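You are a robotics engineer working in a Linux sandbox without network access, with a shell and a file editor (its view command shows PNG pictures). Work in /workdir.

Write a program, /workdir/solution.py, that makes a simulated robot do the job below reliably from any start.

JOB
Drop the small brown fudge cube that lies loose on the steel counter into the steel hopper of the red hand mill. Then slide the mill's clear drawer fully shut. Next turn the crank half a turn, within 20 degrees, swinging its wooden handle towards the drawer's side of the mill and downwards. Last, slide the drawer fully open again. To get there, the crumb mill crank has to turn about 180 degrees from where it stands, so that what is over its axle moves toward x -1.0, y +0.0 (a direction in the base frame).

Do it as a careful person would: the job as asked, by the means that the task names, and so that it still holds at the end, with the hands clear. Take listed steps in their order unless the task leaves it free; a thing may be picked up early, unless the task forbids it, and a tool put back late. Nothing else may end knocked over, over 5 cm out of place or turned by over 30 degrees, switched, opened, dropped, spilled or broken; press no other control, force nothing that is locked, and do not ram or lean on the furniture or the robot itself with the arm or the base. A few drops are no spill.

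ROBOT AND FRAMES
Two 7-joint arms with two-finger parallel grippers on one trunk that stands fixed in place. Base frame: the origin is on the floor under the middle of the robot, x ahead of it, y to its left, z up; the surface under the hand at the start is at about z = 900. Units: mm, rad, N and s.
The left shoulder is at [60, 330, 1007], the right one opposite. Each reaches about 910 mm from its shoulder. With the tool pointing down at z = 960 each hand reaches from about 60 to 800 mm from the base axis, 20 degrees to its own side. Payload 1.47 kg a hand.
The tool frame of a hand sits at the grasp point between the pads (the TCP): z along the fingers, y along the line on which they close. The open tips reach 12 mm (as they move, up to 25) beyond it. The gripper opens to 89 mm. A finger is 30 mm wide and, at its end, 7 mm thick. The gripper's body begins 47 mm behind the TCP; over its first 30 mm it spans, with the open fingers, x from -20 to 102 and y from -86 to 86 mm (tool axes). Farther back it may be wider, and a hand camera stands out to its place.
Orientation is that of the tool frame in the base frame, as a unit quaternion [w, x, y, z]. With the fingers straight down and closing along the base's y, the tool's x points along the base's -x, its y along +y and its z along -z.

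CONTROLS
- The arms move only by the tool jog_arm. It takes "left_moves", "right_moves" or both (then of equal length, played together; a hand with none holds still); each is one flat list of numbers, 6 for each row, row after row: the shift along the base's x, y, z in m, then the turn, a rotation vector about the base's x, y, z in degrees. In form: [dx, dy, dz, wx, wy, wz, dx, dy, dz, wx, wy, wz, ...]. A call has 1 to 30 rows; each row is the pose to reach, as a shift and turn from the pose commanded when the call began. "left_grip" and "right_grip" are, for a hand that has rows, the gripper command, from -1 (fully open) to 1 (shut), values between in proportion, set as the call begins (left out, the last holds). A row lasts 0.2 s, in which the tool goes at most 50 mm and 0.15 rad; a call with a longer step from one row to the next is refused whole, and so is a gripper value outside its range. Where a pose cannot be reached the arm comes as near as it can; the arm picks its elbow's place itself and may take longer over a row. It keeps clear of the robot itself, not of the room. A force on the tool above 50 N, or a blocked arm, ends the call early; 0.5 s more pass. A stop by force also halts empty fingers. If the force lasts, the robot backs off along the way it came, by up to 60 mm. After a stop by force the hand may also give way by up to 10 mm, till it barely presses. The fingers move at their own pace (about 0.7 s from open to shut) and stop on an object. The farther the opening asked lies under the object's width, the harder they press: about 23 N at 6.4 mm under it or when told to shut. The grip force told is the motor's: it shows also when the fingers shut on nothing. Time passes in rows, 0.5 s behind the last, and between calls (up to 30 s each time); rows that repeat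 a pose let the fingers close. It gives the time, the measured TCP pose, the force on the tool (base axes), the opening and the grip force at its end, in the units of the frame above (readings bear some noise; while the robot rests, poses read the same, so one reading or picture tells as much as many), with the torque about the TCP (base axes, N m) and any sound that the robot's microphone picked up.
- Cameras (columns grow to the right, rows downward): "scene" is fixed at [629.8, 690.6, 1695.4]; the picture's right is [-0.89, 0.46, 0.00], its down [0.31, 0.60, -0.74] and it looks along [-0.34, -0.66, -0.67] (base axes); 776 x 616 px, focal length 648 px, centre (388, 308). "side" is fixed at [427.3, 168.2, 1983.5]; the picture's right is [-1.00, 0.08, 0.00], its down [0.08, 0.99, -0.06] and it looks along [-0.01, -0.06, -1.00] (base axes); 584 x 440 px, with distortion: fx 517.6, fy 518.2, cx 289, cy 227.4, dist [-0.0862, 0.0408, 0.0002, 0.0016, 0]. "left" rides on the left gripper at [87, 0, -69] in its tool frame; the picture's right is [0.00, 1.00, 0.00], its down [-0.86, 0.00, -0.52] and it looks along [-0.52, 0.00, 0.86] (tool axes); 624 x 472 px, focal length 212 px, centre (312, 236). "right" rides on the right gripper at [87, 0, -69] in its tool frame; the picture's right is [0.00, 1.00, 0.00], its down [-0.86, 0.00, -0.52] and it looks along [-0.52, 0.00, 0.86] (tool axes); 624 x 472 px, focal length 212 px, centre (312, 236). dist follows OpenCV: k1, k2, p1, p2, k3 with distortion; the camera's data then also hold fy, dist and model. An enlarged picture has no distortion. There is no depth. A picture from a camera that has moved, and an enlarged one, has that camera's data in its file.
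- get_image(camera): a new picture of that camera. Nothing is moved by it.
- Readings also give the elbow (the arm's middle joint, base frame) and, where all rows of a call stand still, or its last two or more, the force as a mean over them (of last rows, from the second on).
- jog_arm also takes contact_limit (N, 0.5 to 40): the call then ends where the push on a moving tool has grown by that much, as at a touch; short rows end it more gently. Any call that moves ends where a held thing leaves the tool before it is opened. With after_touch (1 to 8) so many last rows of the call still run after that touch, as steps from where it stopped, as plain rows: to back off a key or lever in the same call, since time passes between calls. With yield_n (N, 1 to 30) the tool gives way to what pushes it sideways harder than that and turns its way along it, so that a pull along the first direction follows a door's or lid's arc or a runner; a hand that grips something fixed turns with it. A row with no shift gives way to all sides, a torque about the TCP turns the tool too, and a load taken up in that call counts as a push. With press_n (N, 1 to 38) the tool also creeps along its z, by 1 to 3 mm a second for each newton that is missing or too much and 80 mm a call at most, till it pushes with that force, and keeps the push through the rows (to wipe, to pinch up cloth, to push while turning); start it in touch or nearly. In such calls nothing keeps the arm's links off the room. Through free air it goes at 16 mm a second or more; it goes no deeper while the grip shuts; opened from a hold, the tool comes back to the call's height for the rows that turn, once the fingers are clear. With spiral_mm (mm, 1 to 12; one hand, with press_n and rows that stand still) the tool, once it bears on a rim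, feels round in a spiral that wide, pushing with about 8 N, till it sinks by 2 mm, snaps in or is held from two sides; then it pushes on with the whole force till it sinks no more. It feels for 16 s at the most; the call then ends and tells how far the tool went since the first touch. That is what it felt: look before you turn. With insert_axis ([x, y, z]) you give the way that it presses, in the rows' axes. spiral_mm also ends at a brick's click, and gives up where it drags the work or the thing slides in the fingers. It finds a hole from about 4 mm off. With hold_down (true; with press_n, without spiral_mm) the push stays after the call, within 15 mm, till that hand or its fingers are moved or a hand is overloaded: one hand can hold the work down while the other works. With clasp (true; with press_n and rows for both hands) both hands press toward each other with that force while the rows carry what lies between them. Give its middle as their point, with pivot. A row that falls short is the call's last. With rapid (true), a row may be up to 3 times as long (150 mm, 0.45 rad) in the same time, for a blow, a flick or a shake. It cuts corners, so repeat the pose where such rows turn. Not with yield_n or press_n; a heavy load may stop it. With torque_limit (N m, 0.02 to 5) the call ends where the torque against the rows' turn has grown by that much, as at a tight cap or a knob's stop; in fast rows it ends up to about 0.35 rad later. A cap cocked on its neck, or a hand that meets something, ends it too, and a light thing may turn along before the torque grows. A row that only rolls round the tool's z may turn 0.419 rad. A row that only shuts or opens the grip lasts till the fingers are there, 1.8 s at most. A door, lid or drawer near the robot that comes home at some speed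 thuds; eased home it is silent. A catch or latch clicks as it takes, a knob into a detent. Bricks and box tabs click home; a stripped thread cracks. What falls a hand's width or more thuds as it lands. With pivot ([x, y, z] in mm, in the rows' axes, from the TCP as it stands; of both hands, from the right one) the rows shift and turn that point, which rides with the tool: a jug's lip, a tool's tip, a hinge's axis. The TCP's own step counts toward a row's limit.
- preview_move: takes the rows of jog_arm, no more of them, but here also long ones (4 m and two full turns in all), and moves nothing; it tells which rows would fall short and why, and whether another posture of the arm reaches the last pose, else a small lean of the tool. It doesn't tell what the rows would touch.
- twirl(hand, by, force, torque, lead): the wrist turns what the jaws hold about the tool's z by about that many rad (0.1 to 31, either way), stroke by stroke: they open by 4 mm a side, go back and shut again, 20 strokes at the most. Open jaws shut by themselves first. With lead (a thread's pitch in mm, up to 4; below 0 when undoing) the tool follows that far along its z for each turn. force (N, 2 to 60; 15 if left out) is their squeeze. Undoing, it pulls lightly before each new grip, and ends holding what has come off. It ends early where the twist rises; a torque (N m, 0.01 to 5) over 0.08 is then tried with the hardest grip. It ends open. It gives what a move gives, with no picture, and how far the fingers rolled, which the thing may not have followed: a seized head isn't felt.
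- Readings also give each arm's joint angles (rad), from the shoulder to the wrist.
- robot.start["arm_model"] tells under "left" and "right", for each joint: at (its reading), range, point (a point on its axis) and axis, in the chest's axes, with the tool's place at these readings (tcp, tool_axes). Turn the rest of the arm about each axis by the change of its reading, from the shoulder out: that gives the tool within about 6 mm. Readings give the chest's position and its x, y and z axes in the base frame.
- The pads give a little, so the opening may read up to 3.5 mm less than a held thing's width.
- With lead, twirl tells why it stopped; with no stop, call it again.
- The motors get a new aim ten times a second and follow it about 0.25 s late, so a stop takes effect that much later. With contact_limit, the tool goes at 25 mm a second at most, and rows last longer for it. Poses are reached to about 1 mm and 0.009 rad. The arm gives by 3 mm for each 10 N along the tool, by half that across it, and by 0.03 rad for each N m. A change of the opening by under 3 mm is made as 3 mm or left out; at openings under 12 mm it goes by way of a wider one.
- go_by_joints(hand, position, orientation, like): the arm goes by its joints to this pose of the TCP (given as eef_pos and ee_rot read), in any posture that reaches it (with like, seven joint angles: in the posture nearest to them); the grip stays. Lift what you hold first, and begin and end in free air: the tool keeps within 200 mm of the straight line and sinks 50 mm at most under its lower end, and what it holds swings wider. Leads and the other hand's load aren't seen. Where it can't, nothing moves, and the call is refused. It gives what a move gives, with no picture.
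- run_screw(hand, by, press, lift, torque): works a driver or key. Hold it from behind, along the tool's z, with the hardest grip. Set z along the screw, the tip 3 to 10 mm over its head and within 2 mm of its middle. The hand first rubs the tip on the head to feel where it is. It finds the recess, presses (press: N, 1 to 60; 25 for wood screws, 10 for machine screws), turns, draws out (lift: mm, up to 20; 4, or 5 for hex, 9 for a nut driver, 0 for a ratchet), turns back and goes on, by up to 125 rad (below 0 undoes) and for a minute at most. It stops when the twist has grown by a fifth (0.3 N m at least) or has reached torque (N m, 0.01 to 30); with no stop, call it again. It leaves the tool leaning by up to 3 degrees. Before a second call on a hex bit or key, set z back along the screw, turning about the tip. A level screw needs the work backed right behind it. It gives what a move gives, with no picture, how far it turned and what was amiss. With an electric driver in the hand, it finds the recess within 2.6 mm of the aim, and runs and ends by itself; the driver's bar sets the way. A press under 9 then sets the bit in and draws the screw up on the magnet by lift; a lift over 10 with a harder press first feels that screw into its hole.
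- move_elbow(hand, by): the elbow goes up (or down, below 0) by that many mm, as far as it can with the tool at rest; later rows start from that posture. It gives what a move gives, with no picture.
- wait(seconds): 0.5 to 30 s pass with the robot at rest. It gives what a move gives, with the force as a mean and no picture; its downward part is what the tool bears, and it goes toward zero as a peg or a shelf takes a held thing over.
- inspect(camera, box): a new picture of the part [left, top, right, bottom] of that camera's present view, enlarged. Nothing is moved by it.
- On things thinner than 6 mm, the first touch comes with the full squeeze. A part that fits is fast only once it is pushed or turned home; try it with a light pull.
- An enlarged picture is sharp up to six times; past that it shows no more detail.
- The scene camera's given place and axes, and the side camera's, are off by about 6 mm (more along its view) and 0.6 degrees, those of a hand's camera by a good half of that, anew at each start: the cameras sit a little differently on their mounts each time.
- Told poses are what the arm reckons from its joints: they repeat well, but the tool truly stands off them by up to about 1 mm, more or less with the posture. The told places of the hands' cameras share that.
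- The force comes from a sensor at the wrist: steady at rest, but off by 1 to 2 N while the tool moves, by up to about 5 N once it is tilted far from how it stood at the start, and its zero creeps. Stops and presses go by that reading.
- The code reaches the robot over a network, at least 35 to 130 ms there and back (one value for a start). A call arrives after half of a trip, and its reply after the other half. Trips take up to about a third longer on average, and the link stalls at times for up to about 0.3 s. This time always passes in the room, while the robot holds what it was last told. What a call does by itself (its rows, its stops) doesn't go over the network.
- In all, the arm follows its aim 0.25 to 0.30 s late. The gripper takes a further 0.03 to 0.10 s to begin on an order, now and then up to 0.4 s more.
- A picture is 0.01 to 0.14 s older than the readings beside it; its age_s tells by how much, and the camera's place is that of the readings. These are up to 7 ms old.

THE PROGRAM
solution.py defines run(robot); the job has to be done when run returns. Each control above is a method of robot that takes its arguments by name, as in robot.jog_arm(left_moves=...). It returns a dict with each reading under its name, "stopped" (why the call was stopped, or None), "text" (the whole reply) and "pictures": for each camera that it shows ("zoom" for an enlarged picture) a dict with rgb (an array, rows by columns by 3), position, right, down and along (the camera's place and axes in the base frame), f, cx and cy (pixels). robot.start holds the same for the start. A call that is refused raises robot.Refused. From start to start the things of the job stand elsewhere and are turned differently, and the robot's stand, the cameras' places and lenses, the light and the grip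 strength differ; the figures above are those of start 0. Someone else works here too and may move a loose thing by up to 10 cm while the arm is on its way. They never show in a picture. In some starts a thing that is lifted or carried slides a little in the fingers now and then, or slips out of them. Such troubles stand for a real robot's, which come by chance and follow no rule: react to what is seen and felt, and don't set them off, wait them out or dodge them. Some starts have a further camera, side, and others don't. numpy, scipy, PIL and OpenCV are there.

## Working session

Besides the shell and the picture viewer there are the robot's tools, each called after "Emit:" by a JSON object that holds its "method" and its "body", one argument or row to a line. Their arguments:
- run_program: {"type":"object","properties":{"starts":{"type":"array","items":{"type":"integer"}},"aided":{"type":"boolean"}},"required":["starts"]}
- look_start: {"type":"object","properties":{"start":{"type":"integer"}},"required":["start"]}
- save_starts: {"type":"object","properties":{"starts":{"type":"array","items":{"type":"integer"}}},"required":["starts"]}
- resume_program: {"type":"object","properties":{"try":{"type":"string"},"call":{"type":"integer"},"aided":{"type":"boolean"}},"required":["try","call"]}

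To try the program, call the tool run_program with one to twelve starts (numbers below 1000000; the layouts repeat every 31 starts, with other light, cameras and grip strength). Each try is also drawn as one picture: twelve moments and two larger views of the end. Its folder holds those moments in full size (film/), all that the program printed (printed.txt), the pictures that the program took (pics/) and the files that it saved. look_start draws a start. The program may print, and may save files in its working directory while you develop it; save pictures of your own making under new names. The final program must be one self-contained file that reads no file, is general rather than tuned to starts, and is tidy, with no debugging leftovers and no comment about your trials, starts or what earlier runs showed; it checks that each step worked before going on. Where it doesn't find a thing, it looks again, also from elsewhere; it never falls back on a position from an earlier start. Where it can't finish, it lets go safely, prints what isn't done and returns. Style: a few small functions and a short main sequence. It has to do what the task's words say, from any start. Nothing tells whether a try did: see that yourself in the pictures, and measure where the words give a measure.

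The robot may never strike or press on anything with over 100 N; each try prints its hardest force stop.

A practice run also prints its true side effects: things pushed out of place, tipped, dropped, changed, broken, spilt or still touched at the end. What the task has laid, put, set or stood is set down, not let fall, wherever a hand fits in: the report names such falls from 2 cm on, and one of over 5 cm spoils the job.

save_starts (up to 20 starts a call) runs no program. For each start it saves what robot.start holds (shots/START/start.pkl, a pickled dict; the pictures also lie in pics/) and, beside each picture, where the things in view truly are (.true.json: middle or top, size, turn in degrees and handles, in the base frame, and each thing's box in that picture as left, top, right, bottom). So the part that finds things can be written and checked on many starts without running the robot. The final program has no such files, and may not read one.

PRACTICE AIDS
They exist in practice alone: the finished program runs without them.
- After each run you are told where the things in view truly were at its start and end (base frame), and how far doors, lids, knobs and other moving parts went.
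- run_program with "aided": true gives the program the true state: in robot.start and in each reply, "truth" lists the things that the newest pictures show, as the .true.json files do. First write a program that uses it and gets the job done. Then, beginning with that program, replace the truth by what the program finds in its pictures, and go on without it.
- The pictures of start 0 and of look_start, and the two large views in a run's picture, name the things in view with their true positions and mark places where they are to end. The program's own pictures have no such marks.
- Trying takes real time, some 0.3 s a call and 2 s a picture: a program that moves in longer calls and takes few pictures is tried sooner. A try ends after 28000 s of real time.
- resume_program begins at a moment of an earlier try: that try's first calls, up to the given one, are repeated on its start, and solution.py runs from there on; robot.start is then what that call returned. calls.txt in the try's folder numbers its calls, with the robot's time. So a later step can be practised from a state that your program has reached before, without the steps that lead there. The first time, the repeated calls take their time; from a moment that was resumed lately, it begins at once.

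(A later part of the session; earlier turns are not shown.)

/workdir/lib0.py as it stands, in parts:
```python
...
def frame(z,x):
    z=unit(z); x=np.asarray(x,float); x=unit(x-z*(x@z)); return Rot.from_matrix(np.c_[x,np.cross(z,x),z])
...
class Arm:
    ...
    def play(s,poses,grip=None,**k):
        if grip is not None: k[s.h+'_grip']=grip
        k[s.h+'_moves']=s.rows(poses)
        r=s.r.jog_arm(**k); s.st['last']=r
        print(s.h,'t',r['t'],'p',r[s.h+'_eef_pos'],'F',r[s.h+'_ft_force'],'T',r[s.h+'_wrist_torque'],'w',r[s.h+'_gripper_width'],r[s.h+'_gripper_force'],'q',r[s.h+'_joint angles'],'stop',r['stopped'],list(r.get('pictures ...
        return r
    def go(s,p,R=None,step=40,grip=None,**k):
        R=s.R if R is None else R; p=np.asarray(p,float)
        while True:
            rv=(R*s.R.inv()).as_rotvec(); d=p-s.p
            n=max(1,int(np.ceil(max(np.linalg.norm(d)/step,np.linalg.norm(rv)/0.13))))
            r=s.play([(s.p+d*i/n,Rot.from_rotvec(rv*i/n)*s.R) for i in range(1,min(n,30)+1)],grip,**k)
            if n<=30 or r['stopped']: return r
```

View /workdir/v/a.png

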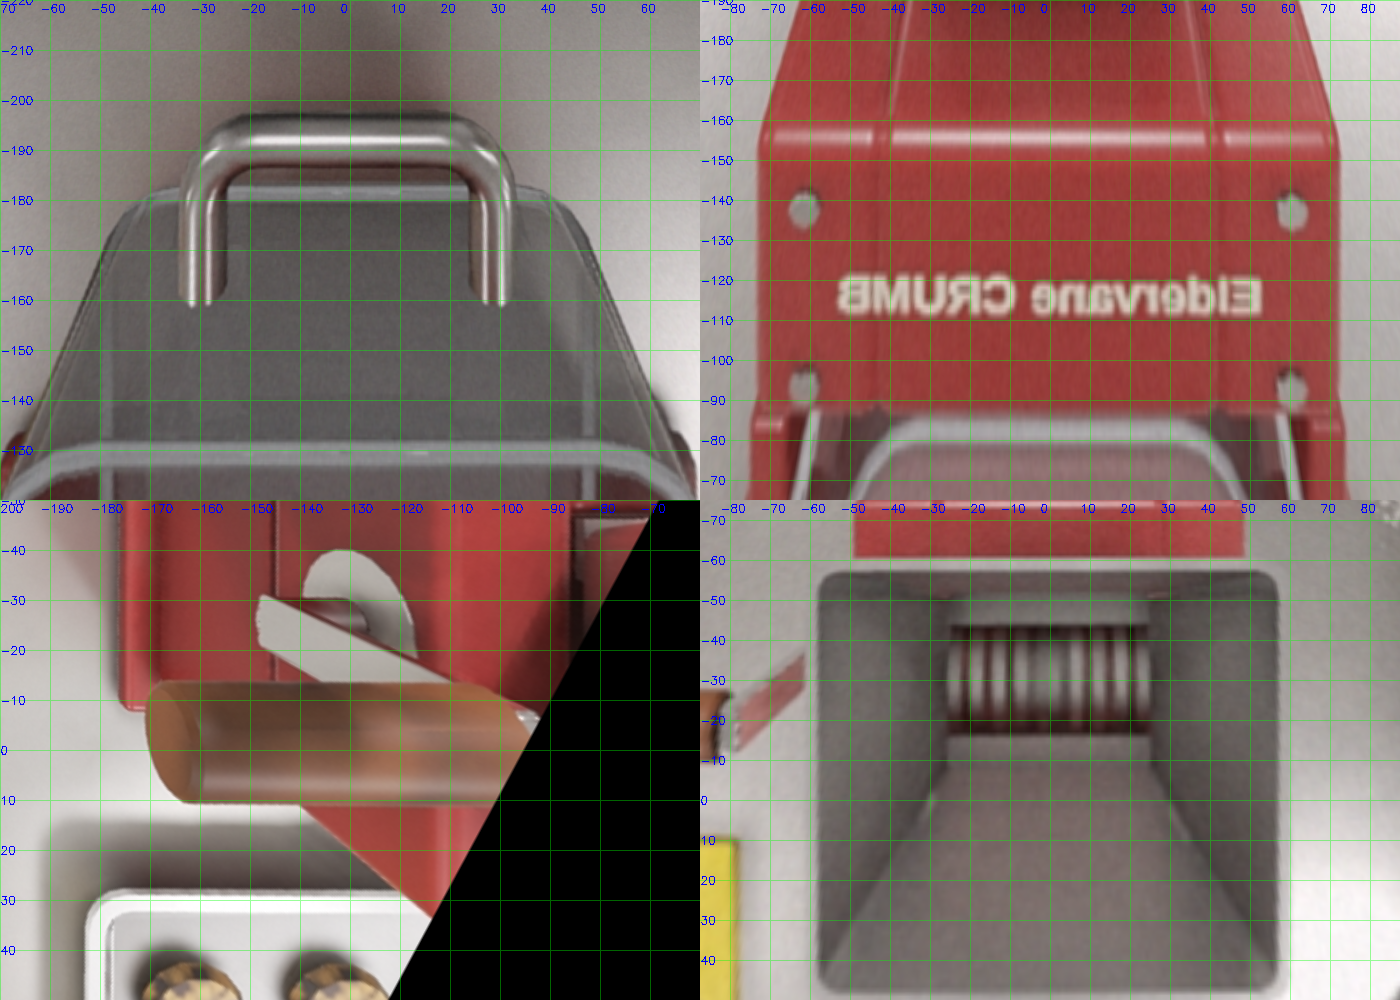

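```bash
cd /workdir; cat > kin.py <<'E'
import numpy as np
from scipy.spatial.transform import Rotation as Rot
class Kin:
    def __init__(s,start,hand):
        m=start['arm_model'][hand]; s.at=np.array(m['at']); s.rng=np.array(m['range'])
        s.pt=np.array(m['point'])+start['chest position']; s.ax=np.array(m['axis']); s.ax/=np.linalg.norm(s.ax,axis=1)[:,None]
        s.tcp=np.array(m['tcp'])+start['chest position']; s.R0=Rot.from_matrix(np.array(m['tool_axes']).T).as_matrix()
    def fk(s,q):
        T=Rot.from_rotvec(s.ax*(q-s.at)[:,None]).as_matrix()
        R=np.eye(3); t=np.zeros(3); P=[];A=[]
        for Ti,p,a in zip(T,s.pt,s.ax):
            P.append(R@p+t); A.append(R@a); t=t+R@(p-Ti@p); R=R@Ti
        return R@s.tcp+t,R@s.R0,np.array(P),np.array(A)
    def ik(s,p,R,q,n=40):
        q=np.array(q,float)
        for _ in range(n):
            t,Rq,P,A=s.fk(q)
            e=np.r_[(p-t)/300,Rot.from_matrix(R@Rq.T).as_rotvec()]
            if np.linalg.norm(e)<1e-3: return q,True
            J=np.c_[np.cross(A,t-P)/300,A].T
            e*=min(1,.15/np.linalg.norm(e))
            q=q+J.T@np.linalg.solve(J@J.T+1e-3*np.eye(6),e)
        return q,False
E
cat > t1.py <<'E'
import pickle; from kin import *; from lib0 import frame
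np.set_printoptions(precision=2,suppress=True)
s=pickle.load(open('shots/0/start.pkl','rb')); K=Kin(s,'left'); q=K.at
M=np.array([530,120,900.]); d=frame([0,0,-1],[-1,0,0]).as_matrix()
for p,R,qq in [(M+[-130,0,330],d,[0.901, -0.126, -0.304, 1.398, -0.04, 1.864, -2.553]),(M+[-200,0,200],frame([.5,0,-.866],[-1,0,0]).as_matrix(),[0.888, -0.759, 0.014, 2.442, -0.433, 1.157, -2.128]),(M+[0,0,330],d,[0.634, 0.435, -0.424, 0.689, 0.199, 2.042, -2.805]),(np.array([300,330,1330.]),d,[0.775, -0.417, -0.387, 1.234, -0.199, 2.281, -2.852])]:
    q,ok=K.ik(p,R,q); print(q,ok,qq,K.fk(np.array(qq))[0]-p)
for i in range(21):
    s=pickle.load(open(f'shots/{i}/start.pkl','rb')); print(i,s['left_joint angles'],s['right_joint angles'],s['left_ee_rot'],s['right_ee_rot']) if i%4==0 or i==7 else 0
E
python3 t1.py
cat > ex3.py <<'E'
def run(robot):
    st={'last':robot.start}; L=Arm(robot,'left',st); A=Arm(robot,'right',st)
    T={t['name']:t for t in robot.start['truth']}
    M=np.array(T['crumb mill drawer']['handles'][0])+[190,0,-50]
    F=np.array(T['fudge piece']['centre']); yaw=np.radians(T['fudge piece']['yaw'])
    def truth(cam='scene',box=None):
        r=robot.get_image(camera=cam) if box is None else robot.inspect(camera=cam,box=box)
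        print('   ',[(t['name'],t.get('now',t.get('centre'))) for t in r['truth'] if t['name'][:5] in('fudge','crumb') and t['name']!='crumb mill'])
    def hold(a,g,n=3,**k): return a.play([(a.p,a.R)]*n,g,**k)
    gw=lambda w: 1-w/44.4
    A.go([330,-250,1330])
    yaw=(yaw+.1)%(np.pi/2)-.1
    R=Rot.from_rotvec([0,0,yaw])*frame([0,0,-1],[-1,0,0])
    L.go(F+[0,0,120],R,grip=gw(45)); truth('left')
    L.go(F+[0,0,19],R,step=25)
    for w in (26,23,20): hold(L,gw(w))
    L.go(F+[0,0,290],R); truth('left')
    R=frame([0,0,-1],[-1,0,0])
    L.go(M+[0,0,290],R); L.go(M+[0,0,210],R,step=15); truth()
    hold(L,gw(36)); truth()
    L.go(M+[0,0,310],R); truth('left')
    a=np.radians(35); z=np.array([np.sin(a),0,-np.cos(a)]); R=frame(z,[0,-1,0])
    H=M+[-190,0,50]-14*z
    L.go(M+[-240,0,310],R,grip=gw(28)); L.go(H-50*z,R); truth('left'); L.go(H,R,step=10); truth('left')
    hold(L,1,yield_n=5)
    for k in range(10): 
        r=L.go(L.p+[10,0,0],R,step=5,contact_limit=20)
        if r['stopped']: print(r['text']); break
    truth()
    hold(L,gw(28)); L.go(L.p-70*z,R); L.go([330,330,1300],R)
    a=np.radians(45)
    def cp(th,ph):
        Q=Rot.from_rotvec([0,-np.radians(ph),0]); z=Q.apply([0,np.sin(a),-np.cos(a)])
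        th=np.radians(th)
        return M+[-70*np.sin(th),-138,130+70*np.cos(th)]-8*z, frame(z,[0,1,0]), z
    p,R,z=cp(0,20)
    A.go(p-100*z,R,grip=gw(50)); truth('right'); A.go(p,R,step=15); hold(A,1,yield_n=5); truth('right')
    for th in range(10,41,10):
        A.play([cp(t,20)[:2] for t in (th-5,th,th,th)]); truth('right')
    hold(A,gw(50)); truth('right')
    hold(A,1,yield_n=5)
    for th in range(50,91,10):
        A.play([cp(t,t-20)[:2] for t in (th-5,th,th,th)])
    truth('right')
    hold(A,gw(50)); truth('right'); robot.wait(seconds=5); truth()
E
cat lib0.py ex3.py > solution.py
```

```text
[ 0.92 -0.12 -0.32  1.4  -0.04  1.86 -2.55] True [0.901, -0.126, -0.304, 1.398, -0.04, 1.864, -2.553] [-0.45  0.84  0.18]
[ 0.92 -0.77 -0.01  2.45 -0.45  1.16 -2.11] True [0.888, -0.759, 0.014, 2.442, -0.433, 1.157, -2.128] [ 1.17 -0.14 -0.01]
[ 0.68  0.46 -0.53  0.67  0.25  2.06 -2.83] True [0.634, 0.435, -0.424, 0.689, 0.199, 2.042, -2.805] [-0.62 -0.58 -0.29]
[ 0.9  -0.43 -0.44  1.23 -0.24  2.3  -2.8 ] True [0.775, -0.417, -0.387, 1.234, -0.199, 2.281, -2.852] [-0.48  0.08  0.21]
0 [0.929, -0.435, -0.162, 1.286, -0.091, 2.283, -2.417] [0.801, 0.138, 0.016, 0.702, -0.003, 2.302, -2.323] [0.0, 0.0, 1.0, 0.0] [0.0, 0.002, 1.0, -0.001]
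4 [0.857, -0.375, -0.131, 1.251, -0.063, 2.262, -2.445] [-0.899, -0.654, 0.445, 1.738, 0.291, 1.991, 2.726] [0.0, -0.001, 1.0, 0.001] [0.001, 0.0, 1.0, 0.0]
7 [0.88, 0.255, -0.08, 0.52, 0.03, 2.368, -2.318] [0.958, -0.468, -0.171, 1.304, -0.101, 2.297, -2.402] [-0.001, 0.001, 1.0, 0.0] [0.0, 0.001, 1.0, 0.0]
8 [0.895, -0.382, -0.15, 1.253, -0.073, 2.265, -2.433] [0.73, 0.305, 0.251, 0.445, -0.108, 2.395, -2.25] [0.0, 0.0, 1.0, 0.0] [0.0, 0.0, 1.0, 0.002]
12 [0.648, -0.157, 0.044, 1.065, 0.009, 2.236, -2.447] [0.719, -0.218, -0.03, 1.126, -0.009, 2.236, -2.456] [0.0, 0.001, 1.0, 0.001] [0.0, 0.001, 1.0, 0.0]
16 [0.661, -0.176, 0.026, 1.082, 0.005, 2.236, -2.452] [0.681, -0.01, 0.084, 0.897, 0.002, 2.253, -2.375] [0.0, 0.0, 1.0, 0.0] [0.0, 0.001, 1.0, 0.0]
20 [0.803, -0.232, -0.089, 1.134, -0.024, 2.239, -2.438] [0.579, -0.08, 0.138, 0.981, 0.016, 2.239, -2.414] [-0.001, -0.001, 1.0, 0.0] [0.0, 0.001, 1.0, 0.001]
```

Emit:
{"method": "run_program", "body": {
  "starts": [0],
  "aided": true
}}

```text
start 0: the program ran to its end; ended at 76 s after 62 calls; force stops 0; side effects: none; picture: runs/005_start0/film.png
truly, at the start (base frame, mm): fudge piece middle [360.0, 363.0, 908.0], turned 171.0 degrees; crumb mill hopper top [530.0, 120.0, 1065.0], turned -90.0 degrees; crumb mill drawer middle [426.0, 120.0, 939.0], slid to 90.0 (shut 0.0, open 90.0); crumb mill crank middle [530.0, 107.0, 1036.0], turned to 0.0 degrees (shut 0.0, open 360.0); crumb mill middle [530.0, 120.0, 1017.0], turned -90.0 degrees
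truly, at the end (base frame, mm): fudge piece middle [517.0, 117.0, 1070.0], turned 89.0 degrees; crumb mill hopper top [531.0, 119.0, 1065.0], turned -91.0 degrees; crumb mill drawer middle [516.0, 119.0, 939.0], slid to 1.4 (shut 0.0, open 90.0); crumb mill crank middle [525.0, 106.0, 1030.0], turned to 90.6 degrees (shut 0.0, open 360.0); crumb mill middle [531.0, 119.0, 1017.0], turned -91.0 degrees; juice beaker middle [428.0, -250.0, 937.0], turned -180.0 degrees; cookie middle [751.0, 64.0, 909.0], turned 180.0 degrees; lemon half middle [750.0, -140.0, 928.0], turned -180.0 degrees; cookie middle [751.0, 132.0, 909.0], turned 180.0 degrees; cookie middle [751.0, 200.0, 909.0], turned 180.0 degrees; cookie middle [819.0, 64.0, 909.0], turned 180.0 degrees; induction plate heat dial middle [489.0, 440.0, 937.0], turned to 210.0 degrees (shut 210.0, open 0.0); lemon half middle [835.0, -140.0, 928.0], turned -180.0 degrees; cookie middle [819.0, 132.0, 909.0], turned 180.0 degrees; yellow prep board middle [830.0, -180.0, 906.0], turned -180.0 degrees; whisk drawer middle [538.0, -322.0, 715.0], slid to 0.0 (shut 0.0, open 595.0)
truly, parts that move: crumb mill drawer slides from 0 (shut) to 90 (open) mm: 90 at the start, 0.6 to 90 on the way, 1.4 at the end; crumb mill crank turns from 0 (shut) to 360 (open) degrees: 0 at the start, 0 to 90.6 on the way, 90.6 at the end; citrus press lever turns from 80 (shut) to 0 (open) degrees: 80 at the start, 80 to 80 on the way, 80 at the end; induction plate heat dial turns from 210 (shut) to 0 (open) degrees: 210 at the start, 210 to 210 on the way, 210 at the end; sugar cupboard door turns from 0 (shut) to 110 (open) degrees: 0 at the start, 0 to 0 on the way, 0 at the end; whisk drawer slides from 0 (shut) to 595 (open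) mm: 0 at the start, 0 to 0 on the way, 0 at the end
 stop None []
    [('fudge piece', [518.0, 118.0, 1070.0]), ('crumb mill hopper', None), ('crumb mill drawer', 1.5), ('crumb mill crank', 21.8)]
right t 56.2 p [492.1, -23.3, 1095.6] F [1.9, 4.3, 3.6] T [0.42, -0.05, -0.36] w 21.6 22.2 q [0.539, -0.223, -0.08, 2.182, 0.885, 0.733, -1.803] stop None []
    [('fudge piece', [518.0, 118.0, 1070.0]), ('crumb mill hopper', None), ('crumb mill drawer', 1.5), ('crumb mill crank', 31.9)]
right t 57.7 p [483.2, -23.4, 1087.4] F [3.4, 5.5, 1.6] T [0.42, -0.07, -0.29] w 20.4 22.9 q [0.546, -0.248, -0.072, 2.229, 0.902, 0.703, -1.822] stop None []
    [('fudge piece', [519.0, 118.0, 1070.0]), ('crumb mill hopper', None), ('crumb mill drawer', 1.5), ('crumb mill crank', 41.5)]
right t 59.9 p [483.2, -23.3, 1087.3] F [0.0, -0.4, -0.1] T [0.07, 0.0, 0.07] w 50.4 0.0 q [0.546, -0.248, -0.072, 2.229, 0.902, 0.702, -1.82] stop None []
    [('fudge piece', [519.0, 118.0, 1070.0]), ('crumb mill hopper', None), ('crumb mill drawer', 1.5), ('crumb mill crank', 41.5)]
right t 61.6 p [483.0, -23.2, 1087.2] F [-1.2, -0.5, -0.1] T [0.02, 0.22, -0.25] w 20.4 23.3 q [0.545, -0.246, -0.068, 2.225, 0.888, 0.705, -1.803] stop None []
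right t 63.0 p [474.6, -23.3, 1079.6] F [2.3, 1.9, 0.0] T [0.21, 0.0, -0.17] w 20.4 22.9 q [0.599, -0.316, -0.042, 2.354, 1.016, 0.489, -2.012] stop None []
right t 64.4 p [466.7, -23.1, 1069.0] F [5.0, 3.7, 0.0] T [0.24, 0.02, -0.13] w 20.4 23.1 q [0.705, -0.349, -0.058, 2.44, 1.278, 0.291, -2.344] stop None []
right t 65.9 p [460.9, -23.3, 1058.2] F [8.4, 6.0, 0.0] T [0.25, 0.05, -0.18] w 20.4 22.8 q [0.791, -0.342, -0.077, 2.44, 1.815, 0.171, -2.967] stop None []
right t 67.4 p [454.2, -24.1, 1046.9] F [2.6, 2.5, 1.6] T [0.26, 0.01, 0.05] w 20.9 23.0 q [-0.421, -0.71, 0.96, 2.58, 2.194, 0.716, -3.058] stop None []
right t 68.8 p [452.6, -24.2, 1031.9] F [-1.1, 1.4, 2.7] T [0.36, -0.01, 0.13] w 20.4 23.0 q [-0.654, -1.093, 1.196, 2.686, 2.48, 1.0, -3.053] stop None []
    [('fudge piece', [517.0, 117.0, 1070.0]), ('crumb mill hopper', None), ('crumb mill drawer', 1.4), ('crumb mill crank', 90.2)]
right t 70.6 p [453.4, -25.1, 1030.4] F [-0.2, -0.4, 0.0] T [0.05, 0.01, 0.1] w 50.4 0.1 q [-0.654, -1.1, 1.201, 2.684, 2.48, 0.988, -3.053] stop None []
    [('fudge piece', [517.0, 117.0, 1070.0]), ('crumb mill hopper', None), ('crumb mill drawer', 1.4), ('crumb mill crank', 90.6)]
    [('fudge piece', [517.0, 117.0, 1070.0]), ('crumb mill hopper', None), ('crumb mill drawer', 1.4), ('crumb mill crank', 90.6)]
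```

```bash
cd /workdir; head -62 runs/005_start0/printed.txt | sed -e 's/ q \[.*\] stop/ stop/' -e "s/('crumb mill hopper', None), //" -e 's/crumb mill //g' | grep -v -e '^right_' -e '^chest' | cut -c1-170; ls runs/005_start0/pics | grep png | tr '\n' ' '
```

```text
right t 1.6 p [329.6, -250.6, 1330.3] F [0.2, 0.2, -0.1] T [0.0, 0.03, 0.0] w 88.8 0.0 stop None []
left t 4.4 p [359.7, 362.7, 1027.3] F [0.3, -0.4, 0.0] T [0.05, 0.05, -0.01] w 45.2 0.1 stop None []
    [('fudge piece', [360.0, 363.0, 908.0]), ('drawer', 90.0), ('crank', 0.0)]
left t 6.2 p [360.1, 363.4, 927.9] F [0.0, -0.2, -0.1] T [0.02, -0.01, 0.01] w 45.2 0.1 stop None []
left t 7.6 p [360.0, 363.5, 928.0] F [-0.1, -0.2, 0.0] T [0.04, -0.01, 0.0] w 26.5 0.0 stop None []
left t 8.8 p [360.0, 363.4, 928.0] F [-0.1, -0.3, -0.1] T [0.04, -0.01, 0.0] w 23.2 0.1 stop None []
left t 10.7 p [360.0, 363.4, 928.0] F [-0.1, -0.3, 0.0] T [0.06, -0.02, 0.0] w 21.6 3.0 stop None []
left t 12.7 p [359.6, 362.6, 1197.1] F [0.3, -0.1, -0.4] T [0.03, 0.04, 0.0] w 21.6 2.9 stop None []
    [('fudge piece', [359.0, 362.0, 1177.0]), ('drawer', 90.0), ('crank', 0.0)]
left t 15.6 p [530.4, 120.3, 1191.3] F [-0.2, 0.2, 0.5] T [-0.04, -0.06, 0.0] w 21.6 3.1 stop None []
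left t 17.4 p [530.3, 119.3, 1109.7] F [-0.3, 0.1, 0.1] T [-0.02, -0.04, 0.0] w 21.6 3.3 stop None []
    [('fudge piece', [530.0, 119.0, 1090.0]), ('drawer', 90.0), ('crank', 0.0)]
left t 18.9 p [530.3, 119.5, 1109.4] F [-0.2, 0.1, 0.1] T [0.0, -0.04, -0.01] w 36.4 0.1 stop None []
    [('fudge piece', [527.0, 118.0, 1072.0]), ('drawer', 90.0), ('crank', 0.0)]
left t 20.3 p [530.3, 120.4, 1209.7] F [0.0, -0.1, -0.3] T [0.04, -0.02, -0.02] w 36.4 0.0 stop None []
    [('fudge piece', [527.0, 118.0, 1072.0]), ('drawer', 90.0), ('crank', 0.0)]
left t 23.6 p [290.0, 120.8, 1208.8] F [-1.5, -0.4, -0.9] T [0.1, -0.22, 0.06] w 28.4 0.1 stop None []
left t 25.5 p [302.6, 119.1, 1004.0] F [-1.7, -0.5, -0.6] T [0.1, -0.25, 0.05] w 28.4 0.0 stop None []
    [('fudge piece', [527.0, 118.0, 1072.0]), ('drawer', 90.0), ('crank', 0.0)]
left t 27.5 p [332.3, 119.9, 961.0] F [-1.6, -0.4, -0.7] T [0.08, -0.23, 0.05] w 28.4 0.0 stop None []
    [('fudge piece', [527.0, 118.0, 1072.0]), ('drawer', 90.0), ('crank', 0.0)]
left t 29.0 p [332.6, 120.0, 961.3] F [2.0, -1.5, -0.6] T [-0.19, -0.24, 0.19] w 9.9 23.2 stop None []
left t 30.0 p [342.4, 120.1, 961.4] F [-1.7, -0.7, -0.3] T [-0.27, -0.24, 0.51] w 9.9 23.2 stop None []
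left t 31.1 p [352.6, 120.0, 961.4] F [-1.3, -1.1, -0.8] T [-0.51, -0.3, 0.5] w 10.4 22.8 stop None []
left t 32.1 p [362.0, 120.2, 961.5] F [-1.6, 0.5, -0.7] T [-0.52, -0.29, 0.57] w 10.4 22.8 stop None []
left t 33.2 p [372.3, 119.8, 961.3] F [-1.6, -0.9, -0.7] T [-0.49, -0.3, 0.4] w 10.4 22.3 stop None []
left t 34.2 p [382.0, 120.1, 961.2] F [-1.6, -1.5, -0.4] T [-0.11, -0.14, 0.75] w 10.4 22.7 stop None []
left t 35.2 p [392.1, 120.1, 961.4] F [-1.5, -1.7, -0.5] T [-0.2, -0.18, 0.63] w 10.4 22.5 stop None []
left t 36.2 p [402.4, 120.1, 961.3] F [-1.4, -0.1, -0.5] T [-0.29, -0.2, 0.62] w 10.4 22.9 stop None []
left t 37.3 p [412.3, 120.0, 961.3] F [-1.4, 1.1, -0.4] T [-0.24, -0.17, 0.64] w 10.4 22.6 stop None []
left t 38.3 p [422.3, 120.1, 961.1] F [-1.6, -2.1, -0.5] T [-0.59, -0.31, 0.37] w 10.4 22.6 stop None []
left t 39.6 p [424.6, 120.9, 960.4] F [-1.6, 0.4, -0.4] T [0.08, -0.14, 0.45] w 9.9 23.0 stop stopped in row 2 (left hand): the force on the tool changed by as much as wa
t: 39.6
left_eef_pos: [424.6, 120.9, 960.4]
left_ee_rot: [-0.213, 0.676, -0.673, 0.212]
left_ft_force: [-1.6, 0.4, -0.4]
left_wrist_torque: [0.08, -0.14, 0.45]
left_gripper_width: 9.9
left_gripper_force: 23.0
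left_joint angles: [0.265, -0.464, 0.342, 2.688, -0.469, 0.428, -0.571]
left_elbow: [-29.1, 336.1, 1291.0]
left joints allow a turn about the tool's z of: [2.793, -4.712]
stopped in row 2 (left hand): the force on the tool changed by as much as was asked; the commanded pose now lies on the row's line, as far along as the tool got
    [('fudge piece', [529.0, 118.0, 1072.0]), ('drawer', 1.3), ('crank', 0.0)]
left t 41.1 p [424.3, 120.4, 960.5] F [-1.3, -0.4, -0.5] T [0.1, -0.18, 0.05] w 28.0 0.1 stop None []
left t 42.1 p [383.9, 119.9, 1018.2] F [-0.8, -0.1, -0.5] T [0.05, -0.14, 0.02] w 28.0 0.1 stop None []
left t 44.6 p [329.5, 330.5, 1300.0] F [-1.3, -0.5, -0.4] T [0.1, -0.18, 0.06] w 28.0 0.1 stop None []
right t 47.8 p [504.3, -95.0, 1172.1] F [-0.1, -0.2, -0.3] T [0.07, -0.02, 0.05] w 50.0 0.0 stop None []
    [('fudge piece', [529.0, 118.0, 1072.0]), ('drawer', 1.5), ('crank', 0.0)]
right t 49.9 p [528.0, -23.3, 1105.2] F [0.4, -1.0, 0.3] T [0.08, 0.04, 0.1] w 50.0 0.0 stop None []
right t 51.5 p [528.7, -22.7, 1105.3] F [1.8, -0.2, 1.3] T [0.1, -0.04, -0.04] w 20.4 23.1 stop None []
    [('fudge piece', [529.0, 118.0, 1072.0]), ('drawer', 1.5), ('crank', 0.7)]
000_left.png 000_right.png 000_scene.png 000_side.png 003_left.png 011_left.png 014_scene.png 016_scene.png 018_left.png 022_left.png 024_left.png 038_scene.png 044_right.png 047_right.png 050_right.png 052_right.png 054_right.png 056_right.png 059_right.png 067_right.png 069_right.png 072_scene.png 
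```

View /workdir/runs/005_start0/film.png

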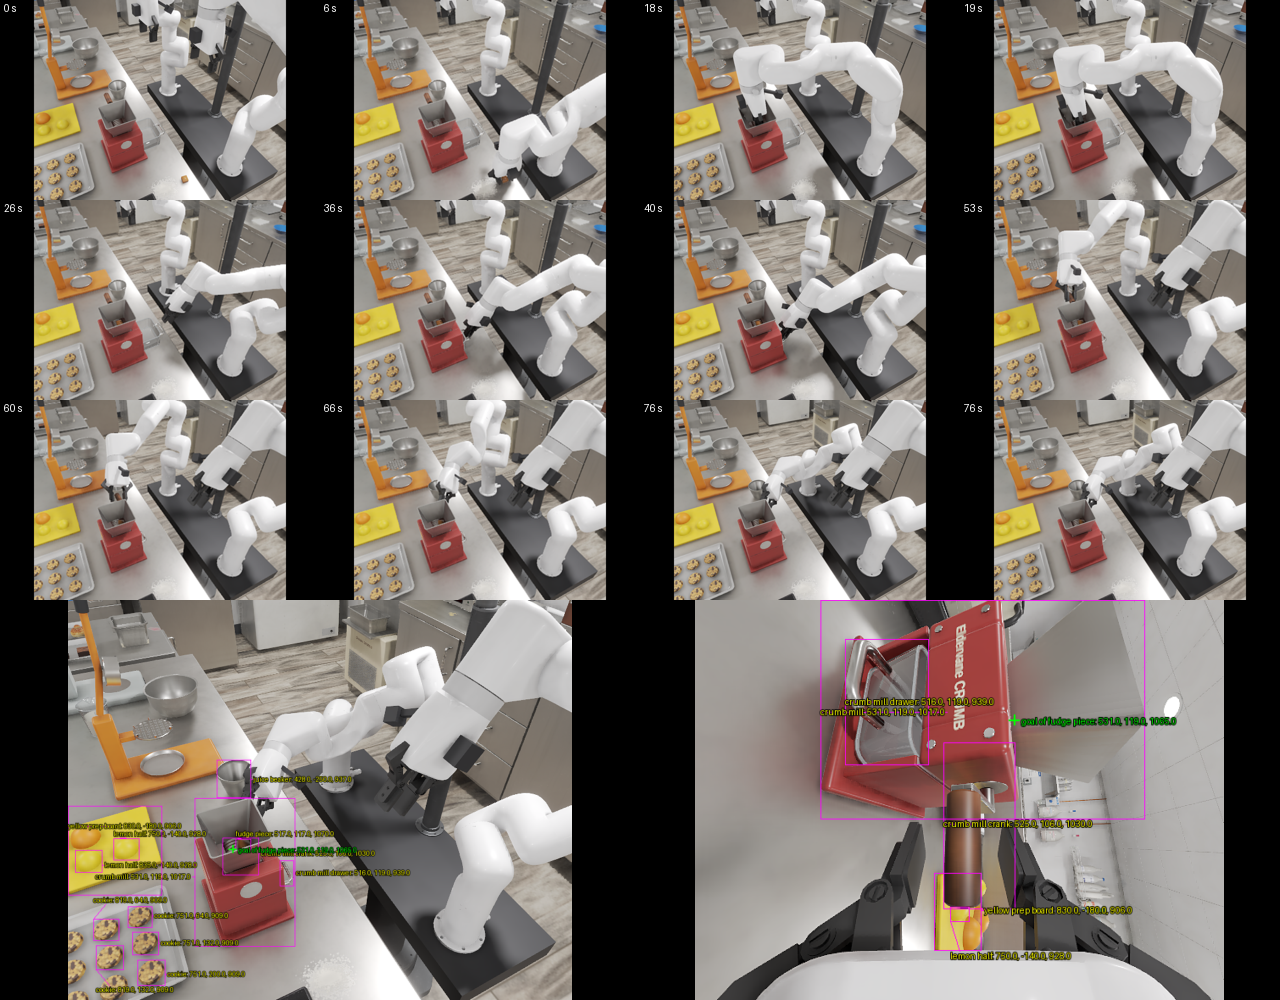

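```bash
cd /workdir; sed -n 63,67p runs/005_start0/printed.txt | cut -c1-200; sed -n 33,45p runs/005_start0/calls.txt
cat > ex4.py <<'E'
def run(robot):
    st={'last':robot.start}; L=Arm(robot,'left',st); A=Arm(robot,'right',st)
    M=np.array([531,119,900.])
    def truth(cam='scene',box=None):
        r=robot.get_image(camera=cam) if box is None else robot.inspect(camera=cam,box=box)
        print('   ',[(t['name'][6:],t.get('now',t.get('centre'))) for t in r['truth'] if t['name'][:5] in('fudge','crumb') and t['name']!='crumb mill hopper'])
    def hold(a,g,n=3,**k): return a.play([(a.p,a.R)]*n,g,**k)
    gw=lambda w: 1-w/44.4
    a=np.radians(40)
    def cp(th,ph):
        Q=Rot.from_rotvec([0,-np.radians(ph),0]); z=Q.apply([0,np.sin(a),-np.cos(a)])
        th=np.radians(th)
        return M+[-70*np.sin(th),-138,130+70*np.cos(th)]-6*z, frame(z,[0,1,0]), z
    p,R,z=cp(0,10)
    A.go(p-100*z,R,grip=gw(50)); A.go(p,R,step=15); hold(A,1,yield_n=5); truth('right')
    for th in range(20,181,20):
        A.play([cp(t,10)[:2] for t in (th-15,th-10,th-5,th,th)])
        if th%60==0: truth('right')
    hold(A,gw(50)); truth('right'); A.go(A.p-100*z); truth()
E
cat lib0.py ex4.py > solution.py
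```

```text
right t 53.1 p [516.9, -22.6, 1105.5] F [6.4, 3.6, 1.9] T [0.09, -0.36, -0.06] w 21.6 23.2 q [0.532, -0.164, -0.094, 2.1, 0.876, 0.744, -1.808] stop None []
    [('fudge piece', [522.0, 118.0, 1070.0]), ('crumb mill hopper', None), ('crumb mill drawer', 1.5), ('crumb mill crank', 9.8)]
right t 54.6 p [503.1, -22.9, 1102.4] F [3.5, 4.0, 2.9] T [0.35, -0.2, -0.17] w 22.0 22.9 q [0.534, -0.197, -0.089, 2.138, 0.876, 0.752, -1.796] stop None []
    [('fudge piece', [518.0, 118.0, 1070.0]), ('crumb mill hopper', None), ('crumb mill drawer', 1.5), ('crumb mill crank', 21.8)]
right t 56.2 p [492.1, -23.3, 1095.6] F [1.9, 4.3, 3.6] T [0.42, -0.05, -0.36] w 21.6 22.2 q [0.539, -0.223, -0.08, 2.182, 0.885, 0.733, -1.803] stop None []
33 39.7 s get_image
34 41.1 s jog_arm
35 42.1 s jog_arm
36 44.6 s jog_arm
37 47.8 s jog_arm
38 47.9 s get_image
39 49.9 s jog_arm
40 51.5 s jog_arm
41 51.7 s get_image
42 53.1 s jog_arm
43 53.2 s get_image
44 54.6 s jog_arm
45 54.8 s get_image
```

Emit:
{"method": "resume_program", "body": {
  "try": "runs/005_start0",
  "call": 36,
  "aided": true
}}

```text
start 0: the program ran to its end; ended at 72 s after 20 calls; force stops 0; side effects: none; picture: runs/006_start0/film.png
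truly, at the start (base frame, mm): fudge piece middle [360.0, 363.0, 908.0], turned 171.0 degrees; crumb mill hopper top [530.0, 120.0, 1065.0], turned -90.0 degrees; crumb mill drawer middle [426.0, 120.0, 939.0], slid to 90.0 (shut 0.0, open 90.0); crumb mill crank middle [530.0, 107.0, 1036.0], turned to 0.0 degrees (shut 0.0, open 360.0); crumb mill middle [530.0, 120.0, 1017.0], turned -90.0 degrees
truly, at the end (base frame, mm): fudge piece middle [522.0, 119.0, 1070.0], turned 92.0 degrees; crumb mill hopper top [537.0, 122.0, 1065.0], turned -88.0 degrees; crumb mill drawer middle [521.0, 122.0, 939.0], slid to 1.9 (shut 0.0, open 90.0); crumb mill crank middle [536.0, 109.0, 1024.0], turned to 169.0 degrees (shut 0.0, open 360.0); crumb mill middle [537.0, 122.0, 1017.0], turned -88.0 degrees; juice beaker middle [428.0, -250.0, 937.0], turned -180.0 degrees; lemon half middle [750.0, -140.0, 928.0], turned -180.0 degrees; cookie middle [751.0, 64.0, 909.0], turned 180.0 degrees; lemon half middle [835.0, -140.0, 928.0], turned -180.0 degrees; cookie middle [751.0, 132.0, 909.0], turned 180.0 degrees; yellow prep board middle [830.0, -180.0, 906.0], turned -180.0 degrees; cookie middle [819.0, 64.0, 909.0], turned 180.0 degrees; orange half middle [835.0, -225.0, 931.0], turned -180.0 degrees; citrus press middle [590.0, -440.0, 1007.0], turned -90.0 degrees; cookie middle [751.0, 200.0, 909.0], turned 180.0 degrees; cookie middle [819.0, 132.0, 909.0], turned 180.0 degrees
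truly, parts that move: crumb mill drawer slides from 0 (shut) to 90 (open) mm: 90 at the start, 0.6 to 90 on the way, 1.9 at the end; crumb mill crank turns from 0 (shut) to 360 (open) degrees: 0 at the start, 0 to 169 on the way, 169 at the end; citrus press lever turns from 80 (shut) to 0 (open) degrees: 80 at the start, 80 to 80 on the way, 80 at the end; induction plate heat dial turns from 210 (shut) to 0 (open) degrees: 210 at the start, 210 to 210 on the way, 210 at the end; sugar cupboard door turns from 0 (shut) to 110 (open) degrees: 0 at the start, 0 to 0 on the way, 0 at the end; whisk drawer slides from 0 (shut) to 595 (open) mm: 0 at the start, 0 to 0 on the way, 0 at the end
 -0.131, 1.904, 0.724, 0.958, -1.573] stop None []
    [('piece', [529.0, 118.0, 1072.0]), ('mill drawer', 1.5), ('mill crank', 0.1), ('mill', [533.0, 120.0, 1017.0])]
right t 54.0 p [509.1, -22.8, 1102.1] F [5.4, 1.5, 1.3] T [0.07, -0.18, -0.1] w 21.6 23.4 q [0.532, -0.11, -0.113, 1.99, 0.714, 0.922, -1.559] stop None []
right t 55.6 p [487.4, -22.8, 1090.3] F [8.1, 3.3, 2.8] T [0.32, -0.41, -0.35] w 20.9 22.8 q [0.543, -0.175, -0.094, 2.091, 0.723, 0.873, -1.566] stop None []
right t 57.3 p [468.6, -23.3, 1068.2] F [6.8, 2.3, 1.7] T [0.42, -0.15, -0.49] w 21.6 22.8 q [0.552, -0.211, -0.084, 2.182, 0.747, 0.834, -1.587] stop None []
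    [('piece', [519.0, 118.0, 1070.0]), ('mill drawer', 1.5), ('mill crank', 62.2), ('mill', [533.0, 120.0, 1017.0])]
right t 59.0 p [461.7, -23.6, 1049.6] F [5.4, 0.0, 5.0] T [0.44, -0.27, -0.43] w 20.4 22.5 q [0.56, -0.218, -0.077, 2.241, 0.782, 0.782, -1.627] stop None []
right t 60.6 p [461.3, -23.4, 1022.9] F [3.7, -1.6, 5.8] T [0.49, -0.2, -0.55] w 22.0 22.8 q [0.571, -0.194, -0.075, 2.286, 0.827, 0.724, -1.688] stop None []
right t 62.2 p [468.8, -23.7, 996.7] F [2.8, -2.5, 3.6] T [0.27, 0.05, -0.63] w 20.9 22.9 q [0.576, -0.134, -0.084, 2.288, 0.876, 0.695, -1.752] stop None []
    [('piece', [519.0, 118.0, 1070.0]), ('mill drawer', 1.4), ('mill crank', 117.1), ('mill', [532.0, 120.0, 1017.0])]
right t 64.0 p [480.9, -23.4, 978.5] F [-5.9, -6.3, 2.2] T [0.38, -0.24, -0.42] w 21.6 22.9 q [0.574, -0.07, -0.093, 2.267, 0.929, 0.681, -1.834] stop None []
right t 65.6 p [504.5, -22.3, 963.2] F [-7.2, -6.5, -0.1] T [0.22, -0.19, -0.08] w 21.1 22.6 q [0.557, 0.03, -0.105, 2.189, 0.948, 0.707, -1.876] stop None []
right t 67.2 p [527.5, -21.4, 958.6] F [-7.1, -4.3, -4.9] T [-0.21, -0.22, 0.44] w 20.0 23.2 q [0.541, 0.099, -0.112, 2.115, 0.951, 0.719, -1.894] stop None []
    [('piece', [522.0, 119.0, 1070.0]), ('mill drawer', 1.9), ('mill crank', 168.9), ('mill', [537.0, 122.0, 1017.0])]
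right t 70.1 p [527.4, -21.3, 957.1] F [0.0, -0.4, -0.2] T [0.08, -0.02, 0.05] w 49.6 0.1 q [0.541, 0.094, -0.105, 2.133, 0.99, 0.695, -1.92] stop None []
    [('piece', [522.0, 119.0, 1070.0]), ('mill drawer', 1.9), ('mill crank', 169.0), ('mill', [537.0, 122.0, 1017.0])]
right t 71.5 p [519.1, -85.6, 1042.7] F [0.1, 0.3, -0.7] T [0.04, 0.0, 0.04] w 49.6 0.0 q [0.459, -0.108, -0.175, 2.124, 0.798, 0.913, -1.792] stop None []
    [('piece', [522.0, 119.0, 1070.0]), ('mill drawer', 1.9), ('mill crank', 169.0), ('mill', [537.0, 122.0, 1017.0])]
```

```bash
cd /workdir; cat > ex5.py <<'E'
def run(robot):
    st={'last':robot.start}; L=Arm(robot,'left',st); A=Arm(robot,'right',st)
    M=np.array([531,119,900.])+[3,0,2]
    def truth(cam='scene',box=None):
        r=robot.get_image(camera=cam) if box is None else robot.inspect(camera=cam,box=box)
        print('   ',[(t['name'][6:],t.get('now',t.get('centre'))) for t in r['truth'] if t['name'][:5] in('fudge','crumb') and t['name']!='crumb mill hopper'])
    def hold(a,g,n=3,**k): return a.play([(a.p,a.R)]*n,g,**k)
    gw=lambda w: 1-w/44.4
    a=np.radians(40)
    Q=Rot.from_rotvec([0,-np.radians(10),0]); z=Q.apply([0,np.sin(a),-np.cos(a)]); R=frame(z,[0,1,0])
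    def cp(th):
        th=np.radians(th-15)
        return M+[-70*np.sin(th),-140,130+70*np.cos(th)]-R.apply([-10.5,0,19.6]),R
    p,R=cp(-12)
    A.go(p-100*z,R,grip=1); A.go(p,R,step=15); truth('right')
    for th in range(20,181,20):
        A.play([cp(t) for t in (th-15,th-10,th-5,th)])
        if th%60==0: truth('right')
    A.play([cp(172)]); A.go(A.p-100*z); truth()
E
sed -i "s/,'q',r\[s.h+'_joint angles'\]//" lib0.py
cat lib0.py ex5.py > solution.py
```

```text
(no output)
```

Emit:
{"method": "resume_program", "body": {
  "try": "runs/005_start0",
  "call": 36,
  "aided": true
}}

```text
start 0: the program ran to its end; ended at 66 s after 18 calls; force stops 0; side effects: none; picture: runs/007_start0/film.png
truly, at the start (base frame, mm): fudge piece middle [360.0, 363.0, 908.0], turned 171.0 degrees; crumb mill hopper top [530.0, 120.0, 1065.0], turned -90.0 degrees; crumb mill drawer middle [426.0, 120.0, 939.0], slid to 90.0 (shut 0.0, open 90.0); crumb mill crank middle [530.0, 107.0, 1036.0], turned to 0.0 degrees (shut 0.0, open 360.0); crumb mill middle [530.0, 120.0, 1017.0], turned -90.0 degrees
truly, at the end (base frame, mm): fudge piece middle [518.0, 118.0, 1070.0], turned 89.0 degrees; crumb mill hopper top [533.0, 120.0, 1065.0], turned -91.0 degrees; crumb mill drawer middle [517.0, 120.0, 939.0], slid to 1.5 (shut 0.0, open 90.0); crumb mill crank middle [533.0, 106.0, 1024.0], turned to 181.4 degrees (shut 0.0, open 360.0); juice beaker middle [428.0, -250.0, 937.0], turned -180.0 degrees; crumb mill middle [533.0, 120.0, 1017.0], turned -91.0 degrees; lemon half middle [750.0, -140.0, 928.0], turned -180.0 degrees; cookie middle [751.0, 64.0, 909.0], turned 180.0 degrees; lemon half middle [835.0, -140.0, 928.0], turned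 -180.0 degrees; cookie middle [751.0, 132.0, 909.0], turned 180.0 degrees; yellow prep board middle [830.0, -180.0, 906.0], turned -180.0 degrees; citrus press middle [590.0, -440.0, 1007.0], turned -90.0 degrees; cookie middle [819.0, 64.0, 909.0], turned 180.0 degrees; orange half middle [835.0, -225.0, 931.0], turned -180.0 degrees; induction plate heat dial middle [489.0, 440.0, 937.0], turned to 210.0 degrees (shut 210.0, open 0.0); cookie middle [751.0, 200.0, 909.0], turned 180.0 degrees
truly, parts that move: crumb mill drawer slides from 0 (shut) to 90 (open) mm: 90 at the start, 1.5 to 90 on the way, 1.5 at the end; crumb mill crank turns from 0 (shut) to 360 (open) degrees: 0 at the start, 0 to 181.4 on the way, 181.4 at the end; citrus press lever turns from 80 (shut) to 0 (open) degrees: 80 at the start, 80 to 80 on the way, 80 at the end; induction plate heat dial turns from 210 (shut) to 0 (open) degrees: 210 at the start, 210 to 210 on the way, 210 at the end
right t 48.0 p [548.2, -90.1, 1191.2] F [0.1, -0.3, -0.1] T [0.07, 0.01, 0.06] w 0.0 18.9 stop None []
right t 50.0 p [562.4, -25.3, 1115.7] F [0.2, -0.6, 0.2] T [0.07, 0.02, 0.06] w 0.0 18.8 stop None []
    [('piece', [529.0, 118.0, 1072.0]), ('mill drawer', 1.5), ('mill crank', 0.0), ('mill', [533.0, 120.0, 1017.0])]
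right t 51.6 p [524.8, -25.8, 1123.7] F [2.2, 0.4, 2.2] T [0.07, -0.05, 0.0] w 0.0 18.0 stop None []
right t 53.0 p [500.3, -26.0, 1115.7] F [3.5, 0.9, -0.6] T [0.12, -0.1, 0.04] w 0.0 18.5 stop None []
right t 54.4 p [481.9, -26.0, 1103.0] F [3.9, 0.0, -0.2] T [0.1, -0.13, 0.02] w 0.0 18.2 stop None []
    [('piece', [518.0, 118.0, 1070.0]), ('mill drawer', 1.5), ('mill crank', 56.1), ('mill', [533.0, 120.0, 1017.0])]
right t 56.0 p [466.3, -25.6, 1083.9] F [3.0, -1.0, 1.5] T [0.08, -0.06, 0.07] w 0.0 18.6 stop None []
right t 57.4 p [459.1, -24.8, 1059.8] F [-0.2, -0.7, 2.6] T [0.07, 0.01, 0.05] w 0.0 18.3 stop None []
right t 58.8 p [462.3, -25.0, 1035.8] F [-0.3, 0.8, 2.8] T [0.11, -0.01, 0.05] w 0.0 18.5 stop None []
    [('piece', [519.0, 118.0, 1070.0]), ('mill drawer', 1.5), ('mill crank', 117.2), ('mill', [533.0, 120.0, 1017.0])]
right t 60.5 p [473.6, -25.7, 1013.7] F [0.1, 0.1, 3.7] T [0.08, -0.07, 0.04] w 0.0 18.7 stop None []
right t 62.0 p [488.8, -25.4, 995.9] F [-1.3, -0.1, 3.3] T [0.09, -0.02, 0.04] w 0.0 18.4 stop None []
right t 63.4 p [511.5, -26.0, 983.1] F [-2.3, -0.1, 0.1] T [0.08, 0.05, 0.05] w 0.0 18.8 stop None []
    [('piece', [518.0, 118.0, 1070.0]), ('mill drawer', 1.5), ('mill crank', 181.3), ('mill', [533.0, 120.0, 1017.0])]
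right t 64.5 p [504.6, -25.9, 989.7] F [0.1, -0.3, 0.0] T [0.05, 0.0, 0.05] w 0.0 19.0 stop None []
right t 65.8 p [491.4, -90.3, 1065.8] F [0.0, -0.2, -0.2] T [0.06, -0.01, 0.05] w 0.0 19.0 stop None []
    [('piece', [518.0, 118.0, 1070.0]), ('mill drawer', 1.5), ('mill crank', 181.4), ('mill', [533.0, 120.0, 1017.0])]
```

```bash
cd /workdir; cat > ex6.py <<'E'
def run(robot):
    st={'last':robot.start}; L=Arm(robot,'left',st); A=Arm(robot,'right',st)
    M=np.array([531,119,900.])+[3,0,2]
    def truth(cam='scene',box=None):
        r=robot.get_image(camera=cam) if box is None else robot.inspect(camera=cam,box=box)
        print('   ',[(t['name'][6:],t.get('now',t.get('centre'))) for t in r['truth'] if t['name'][:5] in('fudge','crumb') and t['name']!='crumb mill hopper'])
    def hold(a,g,n=3,**k): return a.play([(a.p,a.R)]*n,g,**k)
    gw=lambda w: 1-w/44.4
    a=np.radians(40)
    def cp(th,ph):
        Q=Rot.from_rotvec([0,-np.radians(ph),0]); z=Q.apply([0,np.sin(a),-np.cos(a)])
        th=np.radians(th)
        return M+[-70*np.sin(th),-138,130+70*np.cos(th)]-6*z, frame(z,[0,1,0]), z
    p,R,z=cp(0,-20)
    A.go(p-100*z,R,grip=gw(42)); A.go(p,R,step=15)
    for th in range(0,180,45):
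        hold(A,1,yield_n=3)
        A.play([cp(th+t,t-20)[:2] for t in np.arange(3,46,3)])
        hold(A,gw(42)); truth('right')
        if th<135: A.play([cp(th+45,25-t)[:2] for t in np.arange(5,46,5)])
    A.go(A.p-100*A.R.apply([0,0,1])); truth()
E
cat lib0.py ex6.py > solution.py
```

```text
(no output)
```

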